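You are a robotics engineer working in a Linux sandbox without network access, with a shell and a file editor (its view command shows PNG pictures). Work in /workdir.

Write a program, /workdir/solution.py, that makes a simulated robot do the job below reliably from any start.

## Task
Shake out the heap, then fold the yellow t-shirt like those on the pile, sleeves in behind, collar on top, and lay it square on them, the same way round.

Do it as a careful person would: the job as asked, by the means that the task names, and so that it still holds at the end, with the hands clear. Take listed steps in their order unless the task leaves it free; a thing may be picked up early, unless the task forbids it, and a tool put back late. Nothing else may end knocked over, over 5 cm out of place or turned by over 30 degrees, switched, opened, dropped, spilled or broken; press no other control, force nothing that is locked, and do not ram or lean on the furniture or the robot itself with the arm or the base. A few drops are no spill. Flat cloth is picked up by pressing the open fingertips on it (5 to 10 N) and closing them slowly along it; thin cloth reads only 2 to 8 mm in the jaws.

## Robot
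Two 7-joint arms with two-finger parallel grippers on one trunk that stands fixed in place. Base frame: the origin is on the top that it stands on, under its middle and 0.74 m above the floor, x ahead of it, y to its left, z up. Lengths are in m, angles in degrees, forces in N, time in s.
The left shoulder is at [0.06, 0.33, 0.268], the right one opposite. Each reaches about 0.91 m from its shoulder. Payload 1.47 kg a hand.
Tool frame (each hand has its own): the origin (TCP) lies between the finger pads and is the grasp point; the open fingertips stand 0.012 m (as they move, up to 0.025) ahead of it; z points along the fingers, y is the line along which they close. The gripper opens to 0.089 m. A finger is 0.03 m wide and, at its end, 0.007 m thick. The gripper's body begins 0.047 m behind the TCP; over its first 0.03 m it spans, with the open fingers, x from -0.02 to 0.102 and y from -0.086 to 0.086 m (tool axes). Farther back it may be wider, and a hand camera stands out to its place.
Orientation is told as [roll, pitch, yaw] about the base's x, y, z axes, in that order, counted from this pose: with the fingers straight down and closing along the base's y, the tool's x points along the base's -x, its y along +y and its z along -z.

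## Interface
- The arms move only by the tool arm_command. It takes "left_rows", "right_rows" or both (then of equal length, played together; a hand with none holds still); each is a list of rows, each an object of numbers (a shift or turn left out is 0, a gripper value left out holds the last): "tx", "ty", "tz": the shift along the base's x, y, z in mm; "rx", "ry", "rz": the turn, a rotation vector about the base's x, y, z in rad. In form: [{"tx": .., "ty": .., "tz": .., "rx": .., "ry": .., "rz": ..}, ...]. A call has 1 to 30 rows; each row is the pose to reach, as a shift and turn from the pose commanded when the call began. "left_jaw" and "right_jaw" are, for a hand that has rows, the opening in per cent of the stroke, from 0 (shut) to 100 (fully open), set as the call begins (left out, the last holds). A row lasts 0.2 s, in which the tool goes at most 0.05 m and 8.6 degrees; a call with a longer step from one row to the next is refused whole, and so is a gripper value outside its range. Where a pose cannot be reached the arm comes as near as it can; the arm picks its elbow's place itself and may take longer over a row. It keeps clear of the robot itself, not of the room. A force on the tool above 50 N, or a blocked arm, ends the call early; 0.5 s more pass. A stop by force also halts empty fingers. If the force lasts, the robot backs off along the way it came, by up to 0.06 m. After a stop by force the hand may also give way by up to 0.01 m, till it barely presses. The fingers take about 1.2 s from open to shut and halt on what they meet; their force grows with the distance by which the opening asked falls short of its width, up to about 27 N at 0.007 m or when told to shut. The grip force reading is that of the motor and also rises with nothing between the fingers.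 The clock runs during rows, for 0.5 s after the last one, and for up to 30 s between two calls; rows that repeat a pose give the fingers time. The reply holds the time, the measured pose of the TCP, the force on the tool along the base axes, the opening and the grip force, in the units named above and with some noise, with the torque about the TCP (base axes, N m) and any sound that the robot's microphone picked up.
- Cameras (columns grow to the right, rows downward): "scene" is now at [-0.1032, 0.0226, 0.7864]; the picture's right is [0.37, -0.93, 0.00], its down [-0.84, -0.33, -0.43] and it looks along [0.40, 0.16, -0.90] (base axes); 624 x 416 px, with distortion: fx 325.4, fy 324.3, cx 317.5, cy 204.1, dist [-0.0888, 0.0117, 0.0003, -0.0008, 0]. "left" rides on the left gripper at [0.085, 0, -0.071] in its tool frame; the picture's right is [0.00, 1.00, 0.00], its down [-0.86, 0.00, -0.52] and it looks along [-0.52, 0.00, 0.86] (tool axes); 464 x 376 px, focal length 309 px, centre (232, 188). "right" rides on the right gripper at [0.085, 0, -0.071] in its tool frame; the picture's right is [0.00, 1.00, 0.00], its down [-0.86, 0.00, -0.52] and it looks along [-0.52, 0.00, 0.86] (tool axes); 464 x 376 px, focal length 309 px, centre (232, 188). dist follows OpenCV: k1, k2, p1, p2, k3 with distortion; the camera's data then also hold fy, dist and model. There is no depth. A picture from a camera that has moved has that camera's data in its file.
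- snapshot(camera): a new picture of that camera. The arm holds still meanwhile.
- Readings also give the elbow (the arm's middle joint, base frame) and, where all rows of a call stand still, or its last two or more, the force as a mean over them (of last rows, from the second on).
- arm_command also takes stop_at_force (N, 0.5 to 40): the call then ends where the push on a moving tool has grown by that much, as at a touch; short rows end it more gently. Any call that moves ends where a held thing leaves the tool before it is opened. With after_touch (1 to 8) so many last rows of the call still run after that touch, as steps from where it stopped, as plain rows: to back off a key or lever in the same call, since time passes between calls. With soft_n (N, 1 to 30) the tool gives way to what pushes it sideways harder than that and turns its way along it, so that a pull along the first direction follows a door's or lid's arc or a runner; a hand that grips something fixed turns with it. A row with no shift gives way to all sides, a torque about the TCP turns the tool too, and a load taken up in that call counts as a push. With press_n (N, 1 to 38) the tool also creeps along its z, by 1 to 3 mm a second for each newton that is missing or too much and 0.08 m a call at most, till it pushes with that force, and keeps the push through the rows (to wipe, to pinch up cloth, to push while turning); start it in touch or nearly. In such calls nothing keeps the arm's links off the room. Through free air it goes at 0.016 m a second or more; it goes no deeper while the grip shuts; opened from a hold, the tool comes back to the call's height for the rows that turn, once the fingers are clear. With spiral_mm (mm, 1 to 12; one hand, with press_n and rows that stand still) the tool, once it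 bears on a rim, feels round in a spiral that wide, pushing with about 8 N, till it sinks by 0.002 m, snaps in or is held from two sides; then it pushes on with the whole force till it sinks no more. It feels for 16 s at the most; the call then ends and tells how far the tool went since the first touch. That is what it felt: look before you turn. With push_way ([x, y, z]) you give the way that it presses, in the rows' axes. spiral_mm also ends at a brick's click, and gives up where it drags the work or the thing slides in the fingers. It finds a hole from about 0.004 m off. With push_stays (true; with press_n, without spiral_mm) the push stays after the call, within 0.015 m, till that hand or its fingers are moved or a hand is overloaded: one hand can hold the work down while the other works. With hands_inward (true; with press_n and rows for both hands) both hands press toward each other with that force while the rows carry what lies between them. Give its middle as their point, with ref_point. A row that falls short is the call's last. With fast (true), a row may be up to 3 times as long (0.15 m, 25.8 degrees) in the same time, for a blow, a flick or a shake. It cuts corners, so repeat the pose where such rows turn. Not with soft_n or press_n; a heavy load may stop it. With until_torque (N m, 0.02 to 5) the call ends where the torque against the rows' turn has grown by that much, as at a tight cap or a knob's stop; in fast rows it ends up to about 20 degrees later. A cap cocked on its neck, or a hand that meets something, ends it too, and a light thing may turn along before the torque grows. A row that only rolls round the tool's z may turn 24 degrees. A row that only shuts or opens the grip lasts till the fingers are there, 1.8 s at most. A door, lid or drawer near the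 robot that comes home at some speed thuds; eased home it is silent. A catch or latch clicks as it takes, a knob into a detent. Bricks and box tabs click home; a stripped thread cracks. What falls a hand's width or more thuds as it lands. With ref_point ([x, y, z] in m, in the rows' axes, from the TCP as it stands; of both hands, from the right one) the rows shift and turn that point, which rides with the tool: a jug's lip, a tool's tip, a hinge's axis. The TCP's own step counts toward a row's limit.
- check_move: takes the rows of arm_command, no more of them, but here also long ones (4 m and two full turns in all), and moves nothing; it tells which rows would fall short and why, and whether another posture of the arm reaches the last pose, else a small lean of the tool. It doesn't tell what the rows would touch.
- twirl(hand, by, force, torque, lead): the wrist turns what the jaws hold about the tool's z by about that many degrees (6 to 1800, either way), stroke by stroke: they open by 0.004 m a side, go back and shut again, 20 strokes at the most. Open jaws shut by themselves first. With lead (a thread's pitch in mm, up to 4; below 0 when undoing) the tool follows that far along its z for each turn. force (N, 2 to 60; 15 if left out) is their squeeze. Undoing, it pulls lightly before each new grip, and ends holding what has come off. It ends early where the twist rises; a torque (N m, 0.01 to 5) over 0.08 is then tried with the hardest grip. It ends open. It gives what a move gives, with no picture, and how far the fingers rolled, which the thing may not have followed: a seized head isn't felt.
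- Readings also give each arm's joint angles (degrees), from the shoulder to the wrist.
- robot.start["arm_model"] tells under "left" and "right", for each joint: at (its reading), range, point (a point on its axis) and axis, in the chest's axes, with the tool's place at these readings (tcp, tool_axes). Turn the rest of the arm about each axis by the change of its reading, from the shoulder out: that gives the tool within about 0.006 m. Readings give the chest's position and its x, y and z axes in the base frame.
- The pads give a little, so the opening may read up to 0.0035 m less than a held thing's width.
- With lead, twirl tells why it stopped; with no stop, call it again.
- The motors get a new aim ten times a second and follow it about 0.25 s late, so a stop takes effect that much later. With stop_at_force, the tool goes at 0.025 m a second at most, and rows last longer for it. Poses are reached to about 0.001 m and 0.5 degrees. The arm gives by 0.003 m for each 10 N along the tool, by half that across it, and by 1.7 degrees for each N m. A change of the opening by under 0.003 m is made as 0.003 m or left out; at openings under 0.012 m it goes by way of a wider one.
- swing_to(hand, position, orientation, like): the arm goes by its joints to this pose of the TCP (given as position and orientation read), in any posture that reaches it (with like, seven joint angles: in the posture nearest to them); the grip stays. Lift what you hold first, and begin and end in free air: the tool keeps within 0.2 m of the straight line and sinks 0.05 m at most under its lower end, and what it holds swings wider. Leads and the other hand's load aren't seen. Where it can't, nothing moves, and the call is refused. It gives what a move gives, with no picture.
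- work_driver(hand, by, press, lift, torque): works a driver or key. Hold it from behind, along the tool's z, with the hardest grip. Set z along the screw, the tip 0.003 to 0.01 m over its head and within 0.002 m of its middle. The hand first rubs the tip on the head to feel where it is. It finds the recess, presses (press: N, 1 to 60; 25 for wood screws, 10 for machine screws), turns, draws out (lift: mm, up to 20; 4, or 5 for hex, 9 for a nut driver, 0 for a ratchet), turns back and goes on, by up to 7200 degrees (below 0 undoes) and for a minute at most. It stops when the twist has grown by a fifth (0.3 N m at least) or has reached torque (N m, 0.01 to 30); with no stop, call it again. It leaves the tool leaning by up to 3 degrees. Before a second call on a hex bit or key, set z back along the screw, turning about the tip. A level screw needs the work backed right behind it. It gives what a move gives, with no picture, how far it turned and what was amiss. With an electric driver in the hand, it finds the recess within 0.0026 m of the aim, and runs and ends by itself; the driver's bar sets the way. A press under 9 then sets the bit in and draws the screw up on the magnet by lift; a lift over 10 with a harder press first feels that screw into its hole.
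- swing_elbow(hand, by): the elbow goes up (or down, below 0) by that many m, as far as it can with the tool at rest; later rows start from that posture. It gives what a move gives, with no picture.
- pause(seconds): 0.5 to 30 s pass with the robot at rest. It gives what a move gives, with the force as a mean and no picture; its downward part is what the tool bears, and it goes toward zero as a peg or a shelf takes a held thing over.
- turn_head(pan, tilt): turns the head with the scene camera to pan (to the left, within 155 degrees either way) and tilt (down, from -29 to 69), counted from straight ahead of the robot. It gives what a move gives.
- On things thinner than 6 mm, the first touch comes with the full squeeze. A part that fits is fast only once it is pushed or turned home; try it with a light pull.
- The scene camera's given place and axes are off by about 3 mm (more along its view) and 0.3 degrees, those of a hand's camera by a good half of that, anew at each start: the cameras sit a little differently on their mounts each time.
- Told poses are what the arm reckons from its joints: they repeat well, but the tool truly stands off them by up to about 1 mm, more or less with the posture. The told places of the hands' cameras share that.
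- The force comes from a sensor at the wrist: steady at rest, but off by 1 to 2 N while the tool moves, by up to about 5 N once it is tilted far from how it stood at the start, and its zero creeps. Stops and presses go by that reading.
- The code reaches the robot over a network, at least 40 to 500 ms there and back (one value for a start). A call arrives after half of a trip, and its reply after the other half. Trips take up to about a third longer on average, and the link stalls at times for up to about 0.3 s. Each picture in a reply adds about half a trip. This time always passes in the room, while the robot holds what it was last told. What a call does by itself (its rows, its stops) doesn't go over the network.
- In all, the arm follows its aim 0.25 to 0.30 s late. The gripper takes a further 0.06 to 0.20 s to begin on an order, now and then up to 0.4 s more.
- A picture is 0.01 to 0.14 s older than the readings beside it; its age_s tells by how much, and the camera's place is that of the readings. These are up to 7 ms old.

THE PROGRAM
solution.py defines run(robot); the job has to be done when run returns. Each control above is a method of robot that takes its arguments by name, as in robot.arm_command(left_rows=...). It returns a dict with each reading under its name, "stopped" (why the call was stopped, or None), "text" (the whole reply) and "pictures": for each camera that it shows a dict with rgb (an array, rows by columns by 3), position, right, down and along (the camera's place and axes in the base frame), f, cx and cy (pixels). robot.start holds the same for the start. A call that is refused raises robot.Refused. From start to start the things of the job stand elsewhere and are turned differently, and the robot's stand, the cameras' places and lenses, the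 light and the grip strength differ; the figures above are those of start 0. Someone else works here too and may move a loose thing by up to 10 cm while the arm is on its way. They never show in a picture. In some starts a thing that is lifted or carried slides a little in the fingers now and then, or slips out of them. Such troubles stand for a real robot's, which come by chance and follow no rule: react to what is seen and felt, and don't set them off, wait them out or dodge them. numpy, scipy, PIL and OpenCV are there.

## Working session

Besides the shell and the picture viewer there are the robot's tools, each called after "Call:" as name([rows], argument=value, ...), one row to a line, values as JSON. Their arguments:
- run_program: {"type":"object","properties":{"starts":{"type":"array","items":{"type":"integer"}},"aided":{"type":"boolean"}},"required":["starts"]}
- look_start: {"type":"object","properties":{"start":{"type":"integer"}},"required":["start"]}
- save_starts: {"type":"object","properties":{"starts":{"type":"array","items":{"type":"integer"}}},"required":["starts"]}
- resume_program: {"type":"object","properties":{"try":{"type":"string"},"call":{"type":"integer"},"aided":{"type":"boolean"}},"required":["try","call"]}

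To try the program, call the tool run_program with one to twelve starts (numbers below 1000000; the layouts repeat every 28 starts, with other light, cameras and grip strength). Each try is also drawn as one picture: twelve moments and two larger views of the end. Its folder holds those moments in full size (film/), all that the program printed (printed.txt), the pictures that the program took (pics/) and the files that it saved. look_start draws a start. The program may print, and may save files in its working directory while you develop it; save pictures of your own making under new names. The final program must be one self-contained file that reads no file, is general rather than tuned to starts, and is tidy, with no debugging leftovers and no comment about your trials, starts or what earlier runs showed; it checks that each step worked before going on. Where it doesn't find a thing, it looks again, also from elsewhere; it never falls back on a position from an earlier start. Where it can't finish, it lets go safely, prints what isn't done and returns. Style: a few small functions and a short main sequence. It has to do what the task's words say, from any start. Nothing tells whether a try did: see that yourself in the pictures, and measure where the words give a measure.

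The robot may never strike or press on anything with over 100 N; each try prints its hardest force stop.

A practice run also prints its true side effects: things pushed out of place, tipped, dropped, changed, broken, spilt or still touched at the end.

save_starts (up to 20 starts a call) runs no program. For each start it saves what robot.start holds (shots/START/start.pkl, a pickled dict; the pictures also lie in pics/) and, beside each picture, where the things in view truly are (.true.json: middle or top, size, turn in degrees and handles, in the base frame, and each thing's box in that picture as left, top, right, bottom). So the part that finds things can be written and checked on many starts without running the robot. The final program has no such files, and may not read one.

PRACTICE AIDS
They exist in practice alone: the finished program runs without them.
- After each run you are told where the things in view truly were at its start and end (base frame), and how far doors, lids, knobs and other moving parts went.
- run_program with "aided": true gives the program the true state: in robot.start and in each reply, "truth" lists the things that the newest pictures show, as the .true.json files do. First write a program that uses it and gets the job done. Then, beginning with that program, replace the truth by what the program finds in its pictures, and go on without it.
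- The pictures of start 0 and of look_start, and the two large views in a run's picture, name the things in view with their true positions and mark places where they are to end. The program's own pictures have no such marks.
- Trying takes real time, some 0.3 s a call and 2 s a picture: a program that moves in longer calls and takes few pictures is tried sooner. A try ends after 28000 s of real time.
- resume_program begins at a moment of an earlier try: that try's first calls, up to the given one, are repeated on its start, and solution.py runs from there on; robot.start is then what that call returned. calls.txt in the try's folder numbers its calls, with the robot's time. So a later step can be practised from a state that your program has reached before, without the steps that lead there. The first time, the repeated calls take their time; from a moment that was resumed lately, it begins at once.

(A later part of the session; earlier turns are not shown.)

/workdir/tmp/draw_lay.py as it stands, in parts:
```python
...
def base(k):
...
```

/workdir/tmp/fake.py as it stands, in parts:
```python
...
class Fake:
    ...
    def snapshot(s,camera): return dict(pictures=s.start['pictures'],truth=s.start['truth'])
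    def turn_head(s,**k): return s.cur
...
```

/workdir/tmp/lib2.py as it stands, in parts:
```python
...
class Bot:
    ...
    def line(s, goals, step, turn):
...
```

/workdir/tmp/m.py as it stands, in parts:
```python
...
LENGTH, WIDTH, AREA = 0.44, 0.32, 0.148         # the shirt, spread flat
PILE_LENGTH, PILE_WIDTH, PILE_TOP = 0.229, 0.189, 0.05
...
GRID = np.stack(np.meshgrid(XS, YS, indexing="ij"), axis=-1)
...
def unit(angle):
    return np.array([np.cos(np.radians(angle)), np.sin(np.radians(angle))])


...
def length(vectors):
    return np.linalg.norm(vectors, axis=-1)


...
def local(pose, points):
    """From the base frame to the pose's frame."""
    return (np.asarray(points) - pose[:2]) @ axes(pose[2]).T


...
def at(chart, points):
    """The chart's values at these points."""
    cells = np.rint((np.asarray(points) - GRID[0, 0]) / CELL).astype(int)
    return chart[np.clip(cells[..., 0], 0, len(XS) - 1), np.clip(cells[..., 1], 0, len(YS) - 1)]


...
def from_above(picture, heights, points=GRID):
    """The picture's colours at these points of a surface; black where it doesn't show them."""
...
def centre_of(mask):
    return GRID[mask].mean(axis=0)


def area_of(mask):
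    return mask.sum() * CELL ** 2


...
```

```bash
cd /workdir; cat src/harness.py src/exp.py; cat tmp/fake.py; cat tmp/t_plan.py; cat tmp/mont.py
```

```text
# ================================================================ practice harness
import os, time, pickle, traceback
LOG = open("log.txt", "w"); T0 = time.time(); START = int(os.getcwd().split("start")[-1]) if "start" in os.getcwd() else 0
class Spy:
    def __init__(s, r): s.r = r; s.start = r.start; s.Refused = r.Refused; s.t = 0; s.truth = r.start.get("truth"); s.n = 0
    def __getattr__(s, name):
        def call(**k):
            s.n += 1
            try: rep = getattr(s.r, name)(**k)
            except s.r.Refused as e:
                log("REFUSED", name, k if name == "swing_to" else "", e); raise
            s.t = rep.get("time_s", s.t)
            if name == "snapshot" and rep.get("truth"): s.truth = rep["truth"]
            extra = [l for l in rep["text"].splitlines() if not l.startswith(("time_s", "left_", "right_", "chest", "head", "left joints", "right joints", "truth", "every row", "taken"))]
            if extra and name != "snapshot": log("  TEXT", name, str(extra)[:300])
            return rep
        return call
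SPY = None
def log(*a): print("[%d %.0f r%.0f]" % (SPY.n, SPY.t, time.time() - T0), *a, file=LOG, flush=True)
def rnd(v):
    if isinstance(v, dict): return {k: rnd(x) for k, x in v.items()}
    if isinstance(v, (list, tuple)): return [rnd(x) for x in v]
    if isinstance(v, (np.ndarray, float, np.floating)): return np.round(np.asarray(v, float), 3).tolist() if np.size(v) < 30 else "..."
    return v
def state(arms, tag):
    L = arms.reading
    log(tag, *["%s %s gap=%.4f gf=%.0f F=%s q=%s |" % (h[0], rnd(arms.way[h]), L[h + "_finger_gap"], L[h + "_grip_force"], L[h + "_wrist_force"], np.round(L[h + "_joint angles"]).astype(int).tolist()) for h in HANDS])
def truth(name="yellow t-shirt"):
    for t in SPY.truth or []:
        if t["name"] == name: return t
def traced(name, result=True, arms_state=False):
    f = globals()[name]
    def g(*a, **k):
        if name == "let_go": state(a[0], "before let_go")
        r = f(*a, **k)
        if arms_state: state(a[0], name)
        if result: log(name, "->", rnd(r))
        return r
    globals()[name] = g
for n in ("plan_lay", "find_flat", "find_hem", "find_half", "fit_outline", "middle_pinches", "collar_hand", "hang_by_corners", "by_hands", "pinch_at_corner", "has_moved", "shows_front", "faults", "choose_corners"):
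    if n in globals() and n not in ("by_hands",): traced(n)
for n in ("press_and_close", "pull_taut", "let_go"): traced(n, False, n != "let_go")
LOOKS = []
_look = Site.look
def look(site, *a, **k):
    shirt, pic = _look(site, *a, **k); t = truth()
    log("LOOK", len(LOOKS), "area %.2f" % (area_of(shirt) / AREA), {k: t[k] for k in ("top_z", "own_corners", "neck", "lies_open")} if t else "")
    LOOKS.append(dict(shirt=np.packbits(shirt), picture={k: v for k, v in pic.items()}, truth=SPY.truth, pile=site.pile, table=np.packbits(site.table), call=SPY.n, pinches=None))
    pickle.dump(LOOKS, open("looks.pkl", "wb"))
    return shirt, pic
Site.look = look
_take = take
def take(arms, site, shirt, pinches, *a, **k):
    log("TAKE", rnd(pinches), rnd(a)); LOOKS[-1]["pinches"] = pinches; pickle.dump(LOOKS, open("looks.pkl", "wb"))
    return _take(arms, site, shirt, pinches, *a, **k)

def main(robot):
    global PINCH_FORCE, END_LEAN, STROKE
    v = ORDER.index(START) if START in ORDER else 0
    END_LEAN, STROKE = [(35, 0), (0, 0.035), (20, 0.03)][v % 3]
    log("variant", END_LEAN, STROKE)
    arms = Arms(robot); site = Site(arms); red = truth("folded red t-shirt")
    log("pile", rnd(site.pile), red["centre"], red["yaw"] + 90)
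    shirt, pic = site.look()
    oc = np.array(truth()["own_corners"])[:, :2]; sl, sr = oc[2], oc[3]
    l = azimuth(sl - sr); u, n = unit(l), unit(l - 90)
    pinches = {"right": np.array([*sr + 0.03 * n - 0.002 * u, l]), "left": np.array([*sl + 0.005 * u - 0.012 * n, l])}
    if at(site.from_pile, pinches["left"][:2]) < 0.045: pinches["left"] = np.array([*sl - 0.008 * u - 0.012 * n, l + 90])
    hang_by_corners(arms, site, shirt, pinches, (1,))
    shirt, pic = site.look()
    hem = find_hem(site, shirt); oc = np.array(truth()["own_corners"])[:2, :2]
    if hem is None or min(length(hem - oc).max(), length(hem[::-1] - oc).max()) > 0.04: log("HEM BY TRUTH"); hem = oc
    spots, cost = by_hands(site, *hem); l = azimuth(spots["left"] - spots["right"])
    hang_by_corners(arms, site, shirt, {h: pinch_at_corner(site, shirt, spots[h], l) for h in HANDS}, (1,))
    shirt, pic = site.look()
    flat = find_flat(site, shirt)
    if flat is None: return
    laid = fold_in_half(arms, site, shirt, flat)
    shirt, pic = site.look()
    half, top = find_half(site, shirt, laid)
    fold_onto_pile(arms, site, shirt, half, top)
    site.look()

ORDER = [0, 1, 2, 19, 26, 17, 8, 3, 18, 24, 20, 13]
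def run(robot):
    global SPY
    SPY = Spy(robot)
    try: main(SPY)
    except (Setback, robot.Refused) as e:
        log(traceback.format_exc()); print("aborted", repr(e))
import pickle, json, sys, runpy, numpy as np, os
from scipy.spatial.transform import Rotation as Rot
class Fake:
    class Refused(Exception): pass
    def __init__(s,i):
        s.start=pickle.load(open(f'/workdir/shots/{i}/start.pkl','rb')); s.start['truth']=json.load(open(f'/workdir/shots/{i}/pics/000_scene.true.json'))['things']; s.cur=dict(s.start); s.cur['text']=''
    def arm_command(s,**k):
        c=dict(s.cur)
        for h in('left','right'):
            rows=k.get(h+'_rows')
            if not rows: continue
            assert len(rows)<=30
            A=np.array([[r.get(n,0) for n in('tx','ty','tz','rx','ry','rz')] for r in [{}]+rows]); f=3 if k.get('fast') else 1
            assert np.linalg.norm(np.diff(A[:,:3],axis=0),axis=1).max()<=50*f
            R=Rot.from_rotvec(A[:,3:]); assert np.degrees((R[1:]*R[:-1].inv()).magnitude()).max()<=8.6*f, np.degrees((R[1:]*R[:-1].inv()).magnitude())
            c[h+'_position']=list(np.array(c[h+'_position'])+A[-1,:3]/1000)
            c[h+'_orientation']=list((R[-1]*Rot.from_euler('xyz',c[h+'_orientation'],degrees=True)).as_euler('xyz',degrees=True)); n=len(rows); q=list(c[h+'_joint angles']); sg=1 if h=='left' else -1; p=c[h+'_position']; ph=np.degrees(np.arctan2(p[1]-0.33*sg,p[0]-0.06)); q[6]=sg*((c[h+'_orientation'][2]+180-ph+180)%360-180); c[h+'_joint angles']=q
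        c['time_s']+=0.2*n+0.7; s.cur=c; return c
    def swing_to(s,hand,position,orientation,like):
        c=dict(s.cur); c[hand+'_position']=position; c[hand+'_orientation']=orientation; c[hand+'_joint angles']=like; s.cur=c; return c
    def snapshot(s,camera): return dict(pictures=s.start['pictures'],truth=s.start['truth'])
    def turn_head(s,**k): return s.cur
os.chdir('/tmp'); runpy.run_path('/workdir/solution.py')['run'](Fake(int(sys.argv[1])))
import sys,json,time; sys.path.insert(0,'/workdir/tmp')
from m import *
import m, draw_lay as D
def site_of(k):
    l=D.L[str(k)]; s=Site.__new__(Site); T=D.table(l)
    s.table=cv2.fillPoly(np.zeros(GRID.shape[:2],np.uint8),[np.rint((T-GRID[0,0])/CELL).astype(np.int32)[:,::-1]],1)>0
    s.pile=np.array([*l['pile'][:2],l['pile'][2]+90]); s.draw_charts(); return s
if __name__=='__main__':
  for which in (0,1,2):
    ims=[]
    for k in range(28):
        s=site_of(k); im=D.base(k); first=collar_hand(s)
        if which==0: span,hang,sen,nx,nc=0.43,0.28,(1,-1),lambda sense:{h:(-sense*0.28,SIDE[h]*0.13) for h in HANDS},lambda a,b:0
        if which==1: span,hang,sen,nx,nc=0.27,0.42,(1,),lambda sense:{h:(-sense*0.195,SIDE[h]*0.14) for h in HANDS},lambda a,b:0
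        if which==2: span,hang,sen,nx,nc=0.28,0.206,(1,),lambda sense:{h:(-sense*(0.16 if h==first else -0.005),-sense*CREASE) for h in HANDS},lambda angle,sense:(wrap(angle+90*sense+90*SIDE[first]-90)/85)**6
        pose,sense=plan_lay(s,span,hang,sen,nx,nc)
        cv2.polylines(im,[D.px(place(pose,[(0,.16),(0,-.16),(-sense*hang,-.16),(-sense*hang,.16)]))],True,(0,220,250),2)
        for h in HANDS:
            col=(255,0,0) if h=='left' else (255,0,255)
            cv2.line(im,*[tuple(p) for p in D.px(place(pose,[(0,SIDE[h]*span/2),(-sense*hang,SIDE[h]*span/2)])).tolist()],col,1)
            cv2.circle(im,tuple(D.px(place(pose,nx(sense)[h]))[0].tolist()),4,col,-1)
        cv2.putText(im,'%d %d %s %.2f'%(pose[2],sense,first[0],sum(at(s.pinch_cost[h],place(pose,nx(sense)[h])) for h in HANDS)),(150,20),0,0.5,(0,0,0),1)
        ims.append(im[:240,40:310])
    cv2.imwrite('/workdir/tmp/p%d.png'%which,np.vstack([np.hstack(ims[i:i+7]) for i in range(0,28,7)]))
  cv2.imwrite('/workdir/tmp/a.png',np.vstack([cv2.imread('/workdir/tmp/p%d.png'%w) for w in (1,2)]))
import sys,cv2,numpy as np
def mont(files,out,cols=3,w=620):
    ims=[]
    for f in files:
        im=cv2.imread(f) if isinstance(f,str) else f
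        if im is None: im=np.zeros((376,464,3),np.uint8)
        s=w/im.shape[1]; im=cv2.resize(im,None,fx=s,fy=s,interpolation=cv2.INTER_CUBIC)
        if isinstance(f,str): cv2.putText(im,f.replace('/workdir/','').replace('runs/','').replace('pics/',''),(4,14),0,0.45,(255,255,255),1)
        ims.append(im)
    h=max(i.shape[0] for i in ims)
    ims=[cv2.copyMakeBorder(i,0,h-i.shape[0],0,w-i.shape[1],0) for i in ims]
    while len(ims)%cols: ims.append(ims[0]*0)
    cv2.imwrite(out,np.vstack([np.hstack(ims[i:i+cols]) for i in range(0,len(ims),cols)]))
if __name__=='__main__':
    mont(sys.argv[3:],'/workdir/tmp/a.png',int(sys.argv[1]),int(sys.argv[2]))
```

```bash
cd /workdir; cat > tmp/build.sh <<'EOF'
#!/bin/bash
# usage: build.sh exp|dev|final
cd /workdir
case $1 in
 exp) cat src/{a_base,b_arms,c_see,d_steps,harness,exp}.py > solution.py;;
 dev) cat src/{a_base,b_arms,c_see,d_steps,e_main,harness,devrun}.py > solution.py;;
 final) cat src/{a_base,b_arms,c_see,d_steps,e_main}.py > solution.py;;
esac
cat src/{a_base,b_arms,c_see,d_steps}.py > tmp/m.py; [ -f src/e_main.py ] && cat src/e_main.py >> tmp/m.py
python3 -m py_compile solution.py && wc -l solution.py
EOF
chmod +x tmp/build.sh; tmp/build.sh exp
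python3 - <<'EOF'
s=open('/workdir/tmp/fake.py').read()
s=s.replace("    def turn_head(","    def check_move(s,**k): return dict(text='every row is in reach')\n    def pause(s,**k): return s.cur\n    def turn_head(")
s=s.replace("s.cur['text']=''","s.cur['text']=''; s.cur['stopped']=None")
s=s.replace("        c['time_s']+=","            if k.get(h+'_jaw') is not None: c[h+'_finger_gap']=max(0.003,k[h+'_jaw']*0.00089)\n        c['time_s']+=")
s=s.replace("def snapshot(s,camera): return dict(pictures=s.start['pictures'],truth=s.start['truth'])","def snapshot(s,camera): return dict(pictures={c:s.start['pictures']['scene'] for c in ('scene','left','right')},truth=s.start['truth'],text='')")
open('/workdir/tmp/fake.py','w').write(s)
EOF
time python3 tmp/fake.py 20; cat /tmp/log.txt | cut -c1-250
```

```text
780 solution.py
[0 0 r0] variant 35 0
[4 0 r0] fit_outline -> [[0.53, 0.265, 174.5], 0.86]
[7 0 r0] fit_outline -> [[0.53, 0.265, 174.5], 0.86]
[7 0 r0] pile [0.53, 0.265, 174.5] [0.524, 0.258, 0.039] 174.0
[11 0 r0] LOOK 0 area 0.22 {'top_z': 0.073, 'own_corners': [[0.545, -0.119, 0.002], [0.527, -0.029, 0.002], [0.5, 0.002, 0.001], [0.518, -0.18, 0.001]], 'neck': [0.388, -0.061, 0.002], 'lies_open': 0.2}
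[11 0 r0] TAKE {'right': [0.548, -0.179, 95.648], 'left': [0.488, 0.006, 95.648]} [90, [[0.35, 0.0]]]
[16 0 r0] has_moved -> False
[17 0 r0] has_moved -> False
[20 5 r0] press_and_close l [0.488, 0.006, 0.018, 5.648, 0.0, 0.0] gap=0.0030 gf=0 F=[0.0, 0.0, 0.0] q=[37, 0, 0, 100, 0, 80, 43] | r [0.548, -0.179, 0.018, 5.648, 0.0, 0.0] gap=0.0030 gf=0 F=[0.0, 0.0, 0.0] q=[17, 0, 0, 100, 0, 80, 12] |
[23 14 r0] pull_taut l [0.238, 0.281, 0.46, 5.648, 0.0, 0.0] gap=0.0030 gf=0 F=[0.0, 0.0, 0.0] q=[37, 0, 0, 100, 0, 80, 22] | r [0.422, -0.281, 0.46, 5.648, 0.0, 0.0] gap=0.0030 gf=0 F=[0.0, 0.0, 0.0] q=[17, 0, 0, 100, 0, 80, 2] |
[24 17 r1] plan_lay -> [[0.59, -0.09, 5.0], 1]
[26 22 r1] before let_go l [0.564, 0.205, 0.065, -7.472, 0.0, 0.0] gap=0.0030 gf=0 F=[0.0, 0.0, 0.0] q=[37, 0, 0, 100, 0, 80, 6] | r [0.616, -0.385, 0.01, -7.472, 0.0, 0.0] gap=0.0030 gf=0 F=[0.0, 0.0, 0.0] q=[17, 0, 0, 100, 0, 80, 2] |
[29 26 r1] hang_by_corners -> [[0.59, -0.09, 5.0], 1, 0.592]
[35 26 r1] LOOK 1 area 0.22 {'top_z': 0.073, 'own_corners': [[0.545, -0.119, 0.002], [0.527, -0.029, 0.002], [0.5, 0.002, 0.001], [0.518, -0.18, 0.001]], 'neck': [0.388, -0.061, 0.002], 'lies_open': 0.2}
[35 26 r3] fit_outline -> [[0.602, -0.046, 169.0], 0.425]
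[35 26 r3] find_hem -> None
[35 26 r3] HEM BY TRUTH
[35 26 r3] pinch_at_corner -> [0.525, -0.031, 101.31]
[35 26 r3] pinch_at_corner -> [0.543, -0.119, 101.31]
[35 26 r3] TAKE {'left': [0.525, -0.031, 101.31], 'right': [0.543, -0.119, 101.31]} [90, [[0.35, 0.0]]]
[40 26 r3] has_moved -> False
[41 26 r3] has_moved -> False
[44 31 r3] press_and_close l [0.525, -0.031, 0.018, 11.31, 0.0, 0.0] gap=0.0030 gf=0 F=[0.0, 0.0, 0.0] q=[38, 0, 0, 100, 0, 80, 49] | r [0.543, -0.119, 0.018, 11.31, 0.0, 0.0] gap=0.0030 gf=0 F=[0.0, 0.0, 0.0] q=[24, 0, 0, 100, 0, 80, 12] |
[47 41 r3] pull_taut l [0.271, 0.29, 0.46, 11.31, 0.0, 0.0] gap=0.0030 gf=0 F=[0.0, 0.0, 0.0] q=[38, 0, 0, 100, 0, 80, 22] | r [0.389, -0.29, 0.46, 11.31, 0.0, 0.0] gap=0.0030 gf=0 F=[0.0, 0.0, 0.0] q=[24, 0, 0, 100, 0, 80, -4] |
[48 44 r4] plan_lay -> [[0.59, -0.09, 5.0], 1]
[50 49 r4] before let_go l [0.564, 0.205, 0.065, 4.75, 0.0, 0.0] gap=0.0030 gf=0 F=[0.0, 0.0, 0.0] q=[38, 0, 0, 100, 0, 80, 19] | r [0.616, -0.385, 0.01, 4.75, 0.0, 0.0] gap=0.0030 gf=0 F=[0.0, 0.0, 0.0] q=[24, 0, 0, 100, 0, 80, -10] |
[53 53 r4] hang_by_corners -> [[0.59, -0.09, 5.0], 1, 0.592]
[59 53 r4] LOOK 2 area 0.22 {'top_z': 0.073, 'own_corners': [[0.545, -0.119, 0.002], [0.527, -0.029, 0.002], [0.5, 0.002, 0.001], [0.518, -0.18, 0.001]], 'neck': [0.388, -0.061, 0.002], 'lies_open': 0.2}
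[59 53 r4] fit_outline -> [[0.436, -0.017, 172.0], 0.117]
[59 53 r4] find_flat -> None
real	0m4.444s
user	0m4.387s
sys	0m0.264s
```

Call:
run_program(starts=[0,1,2,19,26,17], aided=true)

```text
start 0: the program ran to its end; ended at 146 s after 59 calls; force stops 0; side effects: none; picture: runs/012_start0/film.png
truly, at the start (base frame, m): yellow t-shirt middle [0.213, 0.093, 0.028], its own corners (two of the hem, then the upper outer ends) [[0.227, 0.029, 0.002], [0.291, 0.095, 0.002], [0.3, 0.135, 0.001], [0.162, 0.015, 0.001]], the middle of its top edge [0.184, 0.19, 0.002], 20% lying open; folded red t-shirt middle [0.451, 0.178, 0.039], turned 49.0 degrees; folded blue t-shirt middle [0.446, 0.191, 0.018], turned 46.0 degrees; bamboo board middle [0.449, 0.185, 0.004], turned 48.0 degrees
truly, at the end (base frame, m): yellow t-shirt middle [0.521, 0.252, 0.024], its own corners (two of the hem, then the upper outer ends) [[0.633, 0.084, 0.005], [0.68, 0.362, 0.01], [0.448, 0.471, 0.009], [0.396, 0.061, 0.008]], the middle of its top edge [0.358, 0.273, 0.009], 78% lying open

start 1: the program ran to its end; ended at 139 s after 61 calls; force stops 0; side effects: none; picture: runs/012_start1/film.png
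truly, at the start (base frame, m): yellow t-shirt middle [0.229, 0.05, 0.028], its own corners (two of the hem, then the upper outer ends) [[0.268, -0.002, 0.002], [0.298, 0.085, 0.002], [0.29, 0.125, 0.001], [0.214, -0.042, 0.001]], the middle of its top edge [0.162, 0.127, 0.002], 21% lying open; folded red t-shirt middle [0.495, 0.1, 0.039], turned 44.0 degrees; folded blue t-shirt middle [0.495, 0.114, 0.018], turned 41.0 degrees; bamboo board middle [0.493, 0.107, 0.004], turned 42.0 degrees
truly, at the end (base frame, m): yellow t-shirt middle [0.471, 0.153, 0.026], its own corners (two of the hem, then the upper outer ends) [[0.641, 0.154, 0.007], [0.496, 0.36, 0.03], [0.231, 0.222, 0.004], [0.538, -0.056, 0.006]], the middle of its top edge [0.373, 0.035, 0.002], 74% lying open

start 2: the program ran to its end; ended at 147 s after 61 calls; force stops 0; side effects: none; picture: runs/012_start2/film.png
truly, at the start (base frame, m): yellow t-shirt middle [0.276, 0.153, 0.028], its own corners (two of the hem, then the upper outer ends) [[0.287, 0.089, 0.002], [0.354, 0.152, 0.002], [0.365, 0.191, 0.001], [0.22, 0.079, 0.001]], the middle of its top edge [0.253, 0.253, 0.002], 21% lying open; folded red t-shirt middle [0.507, 0.25, 0.039], turned 29.0 degrees; folded blue t-shirt middle [0.51, 0.262, 0.018], turned 26.0 degrees; bamboo board middle [0.507, 0.257, 0.004], turned 27.0 degrees
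truly, at the end (base frame, m): yellow t-shirt middle [0.426, 0.141, 0.021], its own corners (two of the hem, then the upper outer ends) [[0.618, 0.105, 0.011], [0.469, 0.345, 0.072], [0.231, 0.246, 0.001], [0.445, -0.086, 0.002]], the middle of its top edge [0.267, 0.044, 0.002], 76% lying open

start 19: the program ran to its end; ended at 131 s after 59 calls; force stops 0; side effects: none; picture: runs/012_start19/film.png
truly, at the start (base frame, m): yellow t-shirt middle [0.131, 0.019, 0.028], its own corners (two of the hem, then the upper outer ends) [[0.184, -0.021, 0.002], [0.189, 0.071, 0.002], [0.17, 0.107, 0.001], [0.143, -0.074, 0.001]], the middle of its top edge [0.046, 0.074, 0.002], 21% lying open; folded red t-shirt middle [0.361, 0.139, 0.039], turned 37.0 degrees; folded blue t-shirt middle [0.365, 0.156, 0.018], turned 35.0 degrees; bamboo board middle [0.359, 0.146, 0.004], turned 36.0 degrees
truly, at the end (base frame, m): yellow t-shirt middle [0.372, 0.058, 0.023], its own corners (two of the hem, then the upper outer ends) [[0.575, 0.047, -0.04], [0.537, 0.233, 0.002], [0.227, 0.169, 0.015], [0.327, -0.063, 0.001]], the middle of its top edge [0.183, 0.018, 0.016], 73% lying open

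start 26: the program ran to its end; ended at 134 s after 61 calls; force stops 0; side effects: none; picture: runs/012_start26/film.png
truly, at the start (base frame, m): yellow t-shirt middle [0.214, -0.011, 0.028], its own corners (two of the hem, then the upper outer ends) [[0.243, -0.069, 0.002], [0.288, 0.011, 0.002], [0.288, 0.051, 0.003], [0.183, -0.099, 0.001]], the middle of its top edge [0.161, 0.077, 0.002], 21% lying open; folded red t-shirt middle [0.355, 0.147, 0.039], turned 51.0 degrees; folded blue t-shirt middle [0.347, 0.159, 0.018], turned 49.0 degrees; bamboo board middle [0.352, 0.154, 0.004], turned 50.0 degrees
truly, at the end (base frame, m): yellow t-shirt middle [0.442, 0.177, 0.024], its own corners (two of the hem, then the upper outer ends) [[0.589, 0.04, -0.068], [0.678, 0.269, 0.002], [0.395, 0.366, 0.009], [0.326, 0.045, 0.015]], the middle of its top edge [0.254, 0.218, 0.044], 80% lying open

start 17: the program ran to its end; ended at 127 s after 61 calls; force stops 0; side effects: none; picture: runs/012_start17/film.png
truly, at the start (base frame, m): yellow t-shirt middle [0.394, 0.033, 0.028], its own corners (two of the hem, then the upper outer ends) [[0.417, -0.028, 0.002], [0.47, 0.047, 0.002], [0.473, 0.088, 0.001], [0.355, -0.052, 0.001]], the middle of its top edge [0.35, 0.125, 0.002], 20% lying open; folded red t-shirt middle [0.616, 0.203, 0.039], turned 76.0 degrees; folded blue t-shirt middle [0.611, 0.215, 0.018], turned 74.0 degrees; bamboo board middle [0.611, 0.208, 0.004], turned 75.0 degrees
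truly, at the end (base frame, m): yellow t-shirt middle [0.444, 0.106, 0.016], its own corners (two of the hem, then the upper outer ends) [[0.63, 0.058, 0.007], [0.496, 0.29, 0.039], [0.266, 0.263, 0.007], [0.477, -0.143, 0.002]], the middle of its top edge [0.278, 0.018, 0.002], 82% lying open
```

```bash
cd /workdir; cat > tmp/looks.py <<'EOF'
"""looks.py RUNDIR... : ortho views of every look, with mask, truth and pinches -> tmp/a.png"""
import sys,pickle; sys.path.insert(0,'/workdir/tmp')
from m import *
def unpack(b): return np.unpackbits(b)[:GRID.shape[0]*GRID.shape[1]].reshape(GRID.shape[:2])>0
def tile(L,name,half=0.3,px=0.0019,centre=None,contour=True):
    sh=unpack(L['shirt']); c=centre_of(sh) if centre is None else centre
    n=int(2*half/px); a=(np.arange(n)-n/2)*px
    pts=np.stack(np.meshgrid(c[0]-a,c[1]-a,indexing='ij'),-1)
    on=(np.abs(local(L['pile'],pts))-(PILE_LENGTH/2,PILE_WIDTH/2)).clip(0); h=PILE_TOP*np.clip(1-length(on)/0.05,0,1)+0.005
    im=np.ascontiguousarray(from_above(L['picture'],h,pts).clip(0,255).astype(np.uint8)[...,::-1])
    P=lambda p:tuple(np.rint(((c-np.asarray(p)[:2])/px+n/2)[::-1]).astype(int).tolist())
    if contour:
        m=at(sh,pts).astype(np.uint8); cv2.drawContours(im,cv2.findContours(m,cv2.RETR_EXTERNAL,cv2.CHAIN_APPROX_NONE)[0],-1,(255,255,255),1)
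    txt=name
    for t in L['truth'] or []:
        if t['name']=='yellow t-shirt':
            for i,p in enumerate(t['own_corners']): cv2.circle(im,P(p),3,[(255,0,0),(255,160,0),(0,0,255),(160,0,255)][i],-1)
            cv2.circle(im,P(t['neck']),3,(0,0,0),-1); txt+=' o%.2f'%t['lies_open']
    txt+=' a%.2f'%(area_of(sh)/AREA)
    for h,p in (L['pinches'] or {}).items(): cv2.line(im,P(p[:2]-unit(p[2])*0.022),P(p[:2]+unit(p[2])*0.022),(255,255,0) if h=='left' else (255,0,255),2)
    cv2.putText(im,txt,(3,12),0,0.42,(255,255,255),1)
    return im
if __name__=='__main__':
    rows=[]
    for d in sys.argv[1:]:
        try: Ls=pickle.load(open(d+'/looks.pkl','rb'))
        except Exception: continue
        rows.append([tile(L,d.split('/')[-1][-11:]+':%d'%i) for i,L in enumerate(Ls)])
    w=min(max(map(len,rows)),6); out=[]
    for r in rows:
        for i in range(0,len(r),w):
            part=r[i:i+w]; out.append(np.hstack(part+[r[0]*0]*(w-len(part))))
    cv2.imwrite('/workdir/tmp/a.png',np.vstack(out))
EOF
python3 tmp/looks.py runs/012_*; for d in runs/012_*; do echo == $d; grep -v "fit_outline\|press_and\|let_go\|has_moved\|pinch_at" $d/log.txt | cut -c1-330; done
```

```text
== runs/012_start0
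[0 0 r0] variant 35 0
[7 15 r15] pile [0.455, 0.18, 140.0] [0.451, 0.178, 0.039] 139.0
[11 23 r22] LOOK 0 area 0.18 {'top_z': 0.073, 'own_corners': [[0.227, 0.029, 0.002], [0.291, 0.095, 0.002], [0.3, 0.135, 0.001], [0.162, 0.015, 0.001]], 'neck': [0.184, 0.19, 0.002], 'lies_open': 0.2}
[11 23 r22] TAKE {'right': [0.18, -0.009, 41.009], 'left': [0.286, 0.139, 131.009]} [90, [[0.35, 0.0]]]
[22 51 r191]   TEXT arm_command ["stopped in row 14 (right hand): the force on the tool changed by as much as was asked; the commanded pose now lies on the row's line, as far along as the tool got"]
[23 52 r198] pull_taut l [0.4, 0.194, 0.457, -122.9, 0.0, 0.0] gap=0.0047 gf=27 F=[-0.9, -1.0, 0.7] q=[35, -15, -10, 90, -3, 105, -98] | r [0.258, -0.197, 0.457, -33.301, 0.0, 0.0] gap=0.0031 gf=27 F=[0.5, 1.3, -0.2] q=[20, -37, 7, 106, 4, 111, 60] |
[24 56 r220] plan_lay -> [[0.56, 0.18, -15.0], 1]
[29 68 r310] hang_by_corners -> [[0.56, 0.18, -15.0], 1, 0.416]
[35 83 r324] LOOK 1 area 0.53 {'top_z': 0.071, 'own_corners': [[0.288, 0.085, 0.002], [0.362, 0.361, 0.003], [0.615, 0.361, 0.005], [0.439, -0.018, 0.001]], 'neck': [0.449, 0.22, 0.055], 'lies_open': 0.55}
[35 83 r327] find_hem -> [[0.606, 0.283], [0.508, -0.022]]
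[35 83 r327] HEM BY TRUTH
[35 83 r327] TAKE {'left': [0.37, 0.333, 74.991], 'right': [0.308, 0.113, 74.991]} [90, [[0.35, 0.0]]]
[46 115 r470]   TEXT arm_command ["stopped in row 3 (left hand): the force on the tool changed by as much as was asked; the commanded pose now lies on the row's line, as far along as the tool got"]
[47 116 r476] pull_taut l [0.364, 0.122, 0.455, -14.9, 0.0, 0.0] gap=0.0043 gf=5 F=[-0.1, -0.4, -0.3] q=[36, -14, -1, 90, 0, 104, 20] | r [0.293, -0.124, 0.455, -15.099, 0.0, 0.0] gap=0.0035 gf=27 F=[0.4, 0.9, -0.2] q=[72, -26, -19, 98, -9, 107, 67] |
[48 119 r493] plan_lay -> [[0.67, 0.23, -10.0], 1]
[53 134 r560] hang_by_corners -> [[0.67, 0.23, -10.0], 1, 0.256]
[59 146 r570] LOOK 2 area 0.77 {'top_z': 0.06, 'own_corners': [[0.633, 0.084, 0.005], [0.68, 0.362, 0.01], [0.448, 0.471, 0.009], [0.396, 0.061, 0.008]], 'neck': [0.358, 0.273, 0.009], 'lies_open': 0.78}
[59 146 r570] find_flat -> None
== runs/012_start1
[0 0 r0] variant 0 0.035
[7 15 r14] pile [0.5, 0.095, 134.5] [0.495, 0.1, 0.039] 134.0
[11 23 r22] LOOK 0 area 0.19 {'top_z': 0.073, 'own_corners': [[0.268, -0.002, 0.002], [0.298, 0.085, 0.002], [0.29, 0.125, 0.001], [0.214, -0.042, 0.001]], 'neck': [0.162, 0.127, 0.002], 'lies_open': 0.21}
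[11 23 r22] TAKE {'right': [0.24, -0.056, 65.53], 'left': [0.281, 0.135, 65.53]} [90, [[0.35, 0.0]]]
[22 46 r153]   TEXT arm_command ["stopped in row 14 (left hand): the force on the tool changed by as much as was asked; the commanded pose now lies on the row's line, as far along as the tool got"]
[23 47 r159] pull_taut l [0.373, 0.207, 0.457, -24.2, 0.0, 0.0] gap=0.0029 gf=28 F=[-0.2, -1.1, -0.3] q=[-21, -24, 29, 94, 12, 107, -16] | r [0.284, -0.209, 0.457, -24.601, 0.0, 0.0] gap=0.0032 gf=28 F=[0.3, 0.5, -0.5] q=[2, -35, 13, 104, 8, 111, 41] |
[24 50 r179] plan_lay -> [[0.58, 0.28, -5.0], 1]
[30 65 r268] hang_by_corners -> [[0.58, 0.28, -5.0], 1, 0.425]
[36 78 r284] LOOK 1 area 0.61 {'top_z': 0.067, 'own_corners': [[0.329, 0.112, 0.019], [0.345, 0.414, 0.006], [0.613, 0.476, -0.012], [0.49, 0.042, 0.061]], 'neck': [0.458, 0.283, 0.009], 'lies_open': 0.61}
[36 78 r287] find_hem -> [[0.328, 0.097], [0.34, 0.416]]
[36 78 r287] TAKE {'left': [0.356, 0.384, 73.0], 'right': [0.342, 0.147, 88.0]} [90, [[0.35, 0.0]]]
[47 108 r418]   TEXT arm_command ["stopped in row 2 (right hand): the force on the tool changed by as much as was asked; the commanded pose now lies on the row's line, as far along as the tool got"]
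[48 109 r422] pull_taut l [0.335, 0.117, 0.456, -17.3, 0.0, 0.0] gap=0.0047 gf=4 F=[0.2, -2.2, -0.5] q=[45, -18, -5, 93, -2, 105, 22] | r [0.322, -0.121, 0.456, -1.7, 0.0, 0.0] gap=0.0040 gf=28 F=[-0.1, 1.6, -0.6] q=[54, -20, -11, 94, -4, 106, 44] |
[49 112 r439] plan_lay -> [[0.56, 0.26, 40.0], 1]
[55 126 r518] hang_by_corners -> [[0.56, 0.26, 40.0], 1, 0.238]
[61 138 r530] LOOK 2 area 0.75 {'top_z': 0.063, 'own_corners': [[0.641, 0.154, 0.007], [0.496, 0.36, 0.03], [0.231, 0.222, 0.004], [0.538, -0.056, 0.006]], 'neck': [0.373, 0.035, 0.002], 'lies_open': 0.74}
[61 138 r530] find_flat -> None
== runs/012_start17
[0 0 r0] variant 20 0.03
[7 13 r13] pile [0.622, 0.205, 166.0] [0.616, 0.203, 0.039] 166.0
[11 20 r21] LOOK 0 area 0.20 {'top_z': 0.073, 'own_corners': [[0.417, -0.028, 0.002], [0.47, 0.047, 0.002], [0.473, 0.088, 0.001], [0.355, -0.052, 0.001]], 'neck': [0.35, 0.125, 0.002], 'lies_open': 0.2}
[11 20 r21] TAKE {'right': [0.377, -0.073, 49.874], 'left': [0.467, 0.1, 49.874]} [90, [[0.35, 0.0]]]
[22 49 r206]   TEXT arm_command ["stopped in row 13 (left hand): the force on the tool changed by as much as was asked; the commanded pose now lies on the row's line, as far along as the tool got"]
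[23 50 r212] pull_taut l [0.399, 0.193, 0.456, -33.101, 0.0, 0.0] gap=0.0036 gf=22 F=[-0.5, -0.6, -0.6] q=[15, -15, 5, 90, 1, 104, -12] | r [0.258, -0.195, 0.456, -33.101, 0.0, 0.0] gap=0.0040 gf=6 F=[0.2, 1.1, -0.4] q=[37, -36, -1, 106, -1, 110, 69] |
[24 53 r231] plan_lay -> [[0.51, -0.03, -25.0], 1]
[30 64 r297] hang_by_corners -> [[0.51, -0.03, -25.0], 1, 0.413]
[36 78 r311] LOOK 1 area 0.65 {'top_z': 0.083, 'own_corners': [[0.218, -0.083, 0.002], [0.335, 0.202, 0.007], [0.609, 0.148, 0.058], [0.35, -0.205, 0.012]], 'neck': [0.404, 0.045, 0.006], 'lies_open': 0.64}
[36 78 r314] find_hem -> [[0.208, -0.087], [0.333, 0.207]]
[36 78 r314] TAKE {'left': [0.335, 0.173, 67.0], 'right': [0.236, -0.063, 67.0]} [90, [[0.35, 0.0]]]
[47 98 r393]   TEXT arm_command ["stopped in row 2 (left hand): the force on the tool changed by as much as was asked; the commanded pose now lies on the row's line, as far along as the tool got"]
[48 98 r397] pull_taut l [0.37, 0.116, 0.458, -20.2, 0.0, 0.0] gap=0.0036 gf=28 F=[-1.4, -2.8, -0.2] q=[-21, -18, 41, 87, 12, 106, 3] | r [0.286, -0.121, 0.458, -19.599, 0.0, 0.0] gap=0.0036 gf=28 F=[1.0, 2.9, -0.4] q=[4, -28, 23, 98, 11, 109, 48] |
[49 101 r414] plan_lay -> [[0.57, 0.18, 30.0], 1]
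[55 114 r476] hang_by_corners -> [[0.57, 0.18, 30.0], 1, 0.252]
[61 127 r491] LOOK 2 area 0.83 {'top_z': 0.062, 'own_corners': [[0.63, 0.058, 0.007], [0.496, 0.29, 0.039], [0.266, 0.263, 0.007], [0.477, -0.143, 0.002]], 'neck': [0.278, 0.018, 0.002], 'lies_open': 0.82}
[61 127 r492] find_flat -> None
== runs/012_start19
[0 0 r0] variant 35 0
[7 15 r15] pile [0.363, 0.137, 127.0] [0.361, 0.139, 0.039] 127.0
[11 22 r23] LOOK 0 area 0.19 {'top_z': 0.073, 'own_corners': [[0.184, -0.021, 0.002], [0.189, 0.071, 0.002], [0.17, 0.107, 0.001], [0.143, -0.074, 0.001]], 'neck': [0.046, 0.074, 0.002], 'lies_open': 0.21}
[11 22 r23] TAKE {'right': [0.172, -0.08, 81.516], 'left': [0.159, 0.114, 81.516]} [90, [[0.35, 0.0]]]
[22 48 r207]   TEXT arm_command ["stopped in row 13 (left hand): the force on the tool changed by as much as was asked; the commanded pose now lies on the row's line, as far along as the tool got"]
[23 50 r224] pull_taut l [0.293, 0.194, 0.456, -8.201, 0.0, 0.0] gap=0.0037 gf=26 F=[-0.2, -1.5, -0.3] q=[17, -31, 7, 102, 4, 109, 16] | r [0.324, -0.218, 0.456, -8.499, 0.0, 0.0] gap=0.0028 gf=8 F=[-0.5, 1.2, -0.2] q=[-4, -30, 16, 101, 8, 108, 20] |
[24 53 r251] plan_lay -> [[0.28, 0.24, -35.0], -1]
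[29 64 r323] hang_by_corners -> [[0.28, 0.24, -35.0], -1, 0.413]
[35 76 r333] LOOK 1 area 0.55 {'top_z': 0.064, 'own_corners': [[0.385, -0.023, 0.008], [0.54, 0.204, 0.006], [0.404, 0.423, 0.007], [0.186, 0.065, 0.001]], 'neck': [0.377, 0.191, 0.051], 'lies_open': 0.58}
[35 76 r336] find_hem -> [[0.175, 0.113], [0.345, 0.384]]
[35 76 r336] HEM BY TRUTH
[35 76 r336] TAKE {'left': [0.518, 0.19, 55.674], 'right': [0.359, 0.013, 40.674]} [90, [[0.35, 0.0]]]
[46 104 r471]   TEXT arm_command ["stopped in row 2 (right hand): the force on the tool changed by as much as was asked; the commanded pose now lies on the row's line, as far along as the tool got"]
[47 105 r474] pull_taut l [0.35, 0.106, 0.455, -12.3, 0.0, 0.0] gap=0.0040 gf=8 F=[-0.2, -0.7, -0.4] q=[20, -15, 14, 90, 4, 105, 22] | r [0.267, -0.125, 0.455, -27.103, 0.0, 0.0] gap=0.0025 gf=26 F=[0.0, 0.4, -0.2] q=[39, -28, 3, 101, 2, 107, 70] |
[48 108 r488] plan_lay -> [[0.56, 0.1, 10.0], 1]
[53 120 r541] hang_by_corners -> [[0.56, 0.1, 10.0], 1, 0.245]
[59 131 r551] LOOK 2 area 0.72 {'top_z': 0.068, 'own_corners': [[0.575, 0.047, -0.04], [0.537, 0.233, 0.002], [0.227, 0.169, 0.015], [0.327, -0.063, 0.001]], 'neck': [0.183, 0.018, 0.016], 'lies_open': 0.73}
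[59 131 r551] find_flat -> None
== runs/012_start2
[0 0 r0] variant 20 0.03
[7 14 r14] pile [0.511, 0.249, 120.0] [0.507, 0.25, 0.039] 119.0
[11 22 r22] LOOK 0 area 0.19 {'top_z': 0.073, 'own_corners': [[0.287, 0.089, 0.002], [0.354, 0.152, 0.002], [0.365, 0.191, 0.001], [0.22, 0.079, 0.001]], 'neck': [0.253, 0.253, 0.002], 'lies_open': 0.21}
[11 22 r22] TAKE {'right': [0.237, 0.054, 37.683], 'left': [0.362, 0.204, 37.683]} [90, [[0.35, 0.0]]]
[22 54 r209]   TEXT arm_command ["stopped in row 12 (left hand): the force on the tool changed by as much as was asked; the commanded pose now lies on the row's line, as far along as the tool got"]
[23 54 r215] pull_taut l [0.397, 0.189, 0.456, -31.7, 0.0, 0.0] gap=0.0036 gf=28 F=[-0.4, -0.7, 0.3] q=[50, -16, -21, 89, -6, 105, -3] | r [0.26, -0.191, 0.456, -31.802, 0.0, 0.0] gap=0.0032 gf=4 F=[-0.1, 0.7, -0.4] q=[55, -36, -10, 105, -6, 111, 76] |
[24 58 r234] plan_lay -> [[0.57, 0.23, -10.0], 1]
[30 71 r319] hang_by_corners -> [[0.57, 0.23, -10.0], 1, 0.404]
[36 86 r336] LOOK 1 area 0.58 {'top_z': 0.068, 'own_corners': [[0.313, 0.086, 0.004], [0.324, 0.401, 0.009], [0.621, 0.42, 0.004], [0.47, 0.037, 0.003]], 'neck': [0.436, 0.281, 0.056], 'lies_open': 0.6}
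[36 86 r338] find_hem -> [[0.309, 0.086], [0.312, 0.406]]
[36 86 r339] TAKE {'left': [0.332, 0.374, 74.5], 'right': [0.327, 0.116, 89.5]} [90, [[0.35, 0.0]]]
[47 115 r448]   TEXT arm_command ["stopped in row 2 (left hand): the force on the tool changed by as much as was asked; the commanded pose now lies on the row's line, as far along as the tool got"]
[48 116 r454] pull_taut l [0.331, 0.126, 0.456, -15.3, 0.0, 0.0] gap=0.0040 gf=10 F=[-0.2, -1.4, -0.1] q=[60, -20, -16, 94, -6, 106, 28] | r [0.326, -0.13, 0.456, -0.499, 0.0, 0.0] gap=0.0040 gf=10 F=[-0.1, 1.3, -0.3] q=[48, -20, -8, 95, -3, 106, 41] |
[49 119 r473] plan_lay -> [[0.55, 0.23, 35.0], 1]
[55 133 r537] hang_by_corners -> [[0.55, 0.23, 35.0], 1, 0.255]
[61 147 r549] LOOK 2 area 0.77 {'top_z': 0.08, 'own_corners': [[0.618, 0.105, 0.011], [0.469, 0.345, 0.072], [0.231, 0.246, 0.001], [0.445, -0.086, 0.002]], 'neck': [0.267, 0.044, 0.002], 'lies_open': 0.76}
[61 147 r549] find_flat -> None
== runs/012_start26
[0 0 r0] variant 0 0.035
[7 15 r17] pile [0.357, 0.146, 142.5] [0.355, 0.147, 0.039] 141.0
[11 23 r24] LOOK 0 area 0.21 {'top_z': 0.073, 'own_corners': [[0.243, -0.069, 0.002], [0.288, 0.011, 0.002], [0.288, 0.051, 0.003], [0.183, -0.099, 0.001]], 'neck': [0.161, 0.077, 0.002], 'lies_open': 0.21}
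[11 23 r24] TAKE {'right': [0.206, -0.118, 55.008], 'left': [0.274, 0.051, 145.008]} [90, [[0.35, 0.0]]]
[22 49 r183]   TEXT arm_command ["stopped in row 14 (left hand): the force on the tool changed by as much as was asked; the commanded pose now lies on the row's line, as far along as the tool got"]
[23 50 r190] pull_taut l [0.399, 0.193, 0.456, -123.3, 0.0, 0.0] gap=0.0049 gf=18 F=[-0.5, -0.9, -0.6] q=[38, -15, -12, 90, -4, 105, -98] | r [0.258, -0.194, 0.456, -33.302, 0.0, 0.0] gap=0.0032 gf=28 F=[0.2, 1.0, -0.1] q=[0, -39, 16, 105, 11, 112, 50] |
[24 52 r211] plan_lay -> [[0.29, 0.26, -25.0], -1]
[30 66 r307] hang_by_corners -> [[0.29, 0.26, -25.0], -1, 0.412]
[36 79 r321] LOOK 1 area 0.55 {'top_z': 0.068, 'own_corners': [[0.431, 0.018, 0.004], [0.569, 0.265, 0.011], [0.352, 0.46, 0.015], [0.238, 0.072, 0.001]], 'neck': [0.407, 0.227, 0.049], 'lies_open': 0.58}
[36 79 r324] find_hem -> [[0.579, 0.265], [0.393, 0.005]]
[36 79 r324] TAKE {'left': [0.549, 0.251, 69.5], 'right': [0.395, 0.047, 39.5]} [90, [[0.35, 0.0]]]
[47 103 r415]   TEXT arm_command ["stopped in row 2 (right hand): the force on the tool changed by as much as was asked; the commanded pose now lies on the row's line, as far along as the tool got"]
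[48 104 r420] pull_taut l [0.372, 0.122, 0.454, -3.099, 0.0, 0.0] gap=0.0035 gf=28 F=[-0.1, -0.6, -0.4] q=[16, -13, 14, 88, 3, 104, 28] | r [0.283, -0.122, 0.454, -33.3, 0.0, 0.0] gap=0.0041 gf=28 F=[0.4, 0.7, -0.5] q=[44, -26, -1, 99, 0, 106, 76] |
[49 107 r438] plan_lay -> [[0.62, 0.14, -20.0], 1]
[55 122 r524] hang_by_corners -> [[0.62, 0.14, -20.0], 1, 0.26]
[61 134 r534] LOOK 2 area 0.80 {'top_z': 0.059, 'own_corners': [[0.589, 0.04, -0.068], [0.678, 0.269, 0.002], [0.395, 0.366, 0.009], [0.326, 0.045, 0.015]], 'neck': [0.254, 0.218, 0.044], 'lies_open': 0.8}
[61 134 r535] find_flat -> None
```

View /workdir/tmp/a.png

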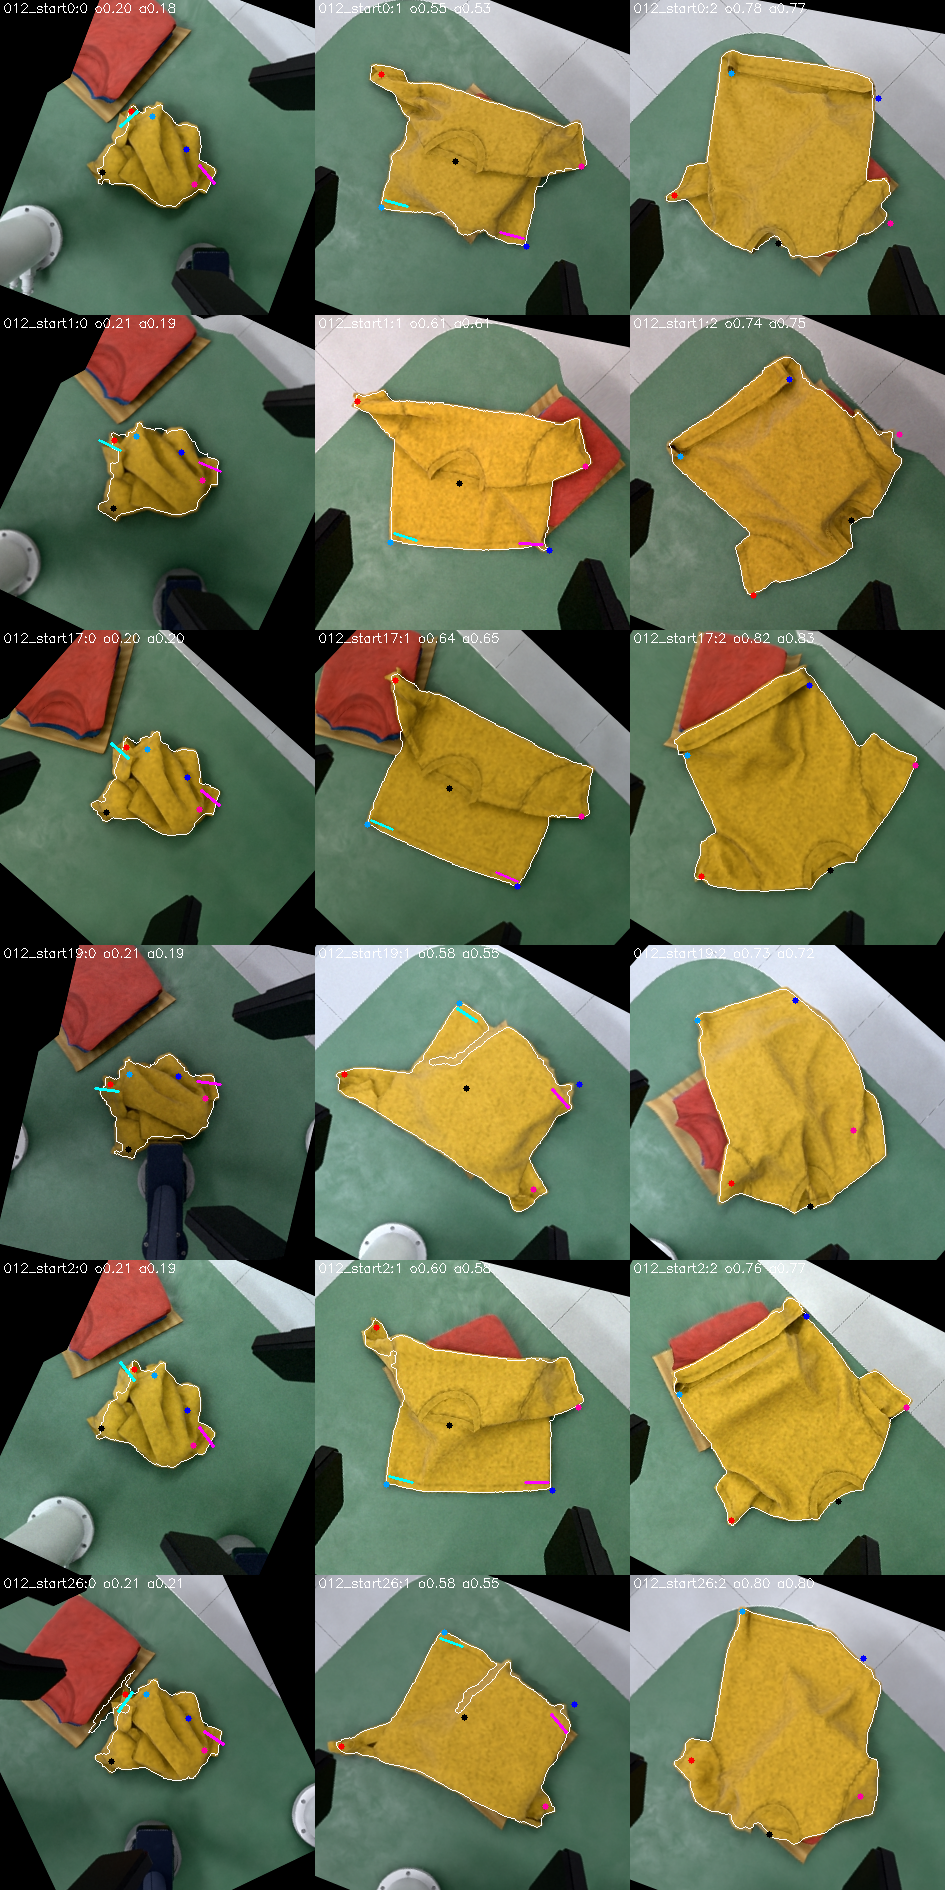

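```bash
cd /workdir; cat tmp/draw_lay.py; python3 tmp/t_plan.py; python3 - <<'EOF'
import sys; sys.path.insert(0,'/workdir/tmp')
import draw_lay as D, cv2, numpy as np
ims=[D.base(k) for k in range(28)]
cv2.imwrite('/workdir/tmp/a.png',cv2.resize(np.vstack([np.hstack(ims[i:i+7]) for i in range(0,28,7)]),None,fx=0.8,fy=0.8,interpolation=cv2.INTER_AREA))
EOF
```

```text
import json,cv2,numpy as np
L=json.load(open('/workdir/tmp/layouts.json'))
S=230
def px(p): p=np.atleast_2d(p); return np.stack([(0.75-p[:,1])*S,(0.85-p[:,0])*S],-1).round().astype(np.int32)
def R(a): return np.array([[np.cos(a),-np.sin(a)],[np.sin(a),np.cos(a)]])
def table(l):
    cx,cy,a=l['table']; r=0.175; P=[]
    for k,(sx,sy) in enumerate([(1,1),(-1,1),(-1,-1),(1,-1)]):
        for t in np.linspace(0,np.pi/2,10)+k*np.pi/2: P.append([sx*(0.6-r)+r*np.cos(t),sy*(0.4-r)+r*np.sin(t)])
    return np.array(P)@R(a).T+[cx,cy]
def rect(c,yaw,w,h): return np.array([[w,h],[-w,h],[-w,-h],[w,-h]])/2@R(np.radians(yaw)).T+c
def base(k):
    l=L[str(k)]; im=np.full((int(1.2*S),int(1.5*S),3),230,np.uint8)
    cv2.fillPoly(im,[px(table(l))],(120,160,110))
    cv2.fillPoly(im,[px(rect(l['board'][:2],l['board'][2],0.22,0.25))],(90,160,200))
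    cv2.fillPoly(im,[px(rect(l['pile'][:2],l['pile'][2],0.189,0.229))],(70,70,220))
    a=np.radians(l['pile'][2]+90); c=np.array(l['pile'][:2])+0.1*np.array([np.cos(a),np.sin(a)])
    cv2.circle(im,tuple(px(c)[0].tolist()),6,(0,0,90),-1)
    for p,r in(((0.06,0.33),0.066),((0.06,-0.33),0.066),((0,0),0.05)): cv2.circle(im,tuple(px(p)[0].tolist()),int(r*S),(60,60,60),-1)
    cv2.putText(im,str(k),(5,20),0,0.6,(0,0,0),2)
    return im
if __name__=='__main__':
    ims=[]
    for k in range(28):
        im=base(k); cv2.circle(im,tuple(px(L[str(k)]['heap'])[0].tolist()),int(0.11*S),(0,200,240),2); ims.append(im)
    ims+=[ims[0]*0]*2
    cv2.imwrite('/workdir/tmp/a.png',np.vstack([np.hstack(ims[i:i+6]) for i in range(0,30,6)]))
```

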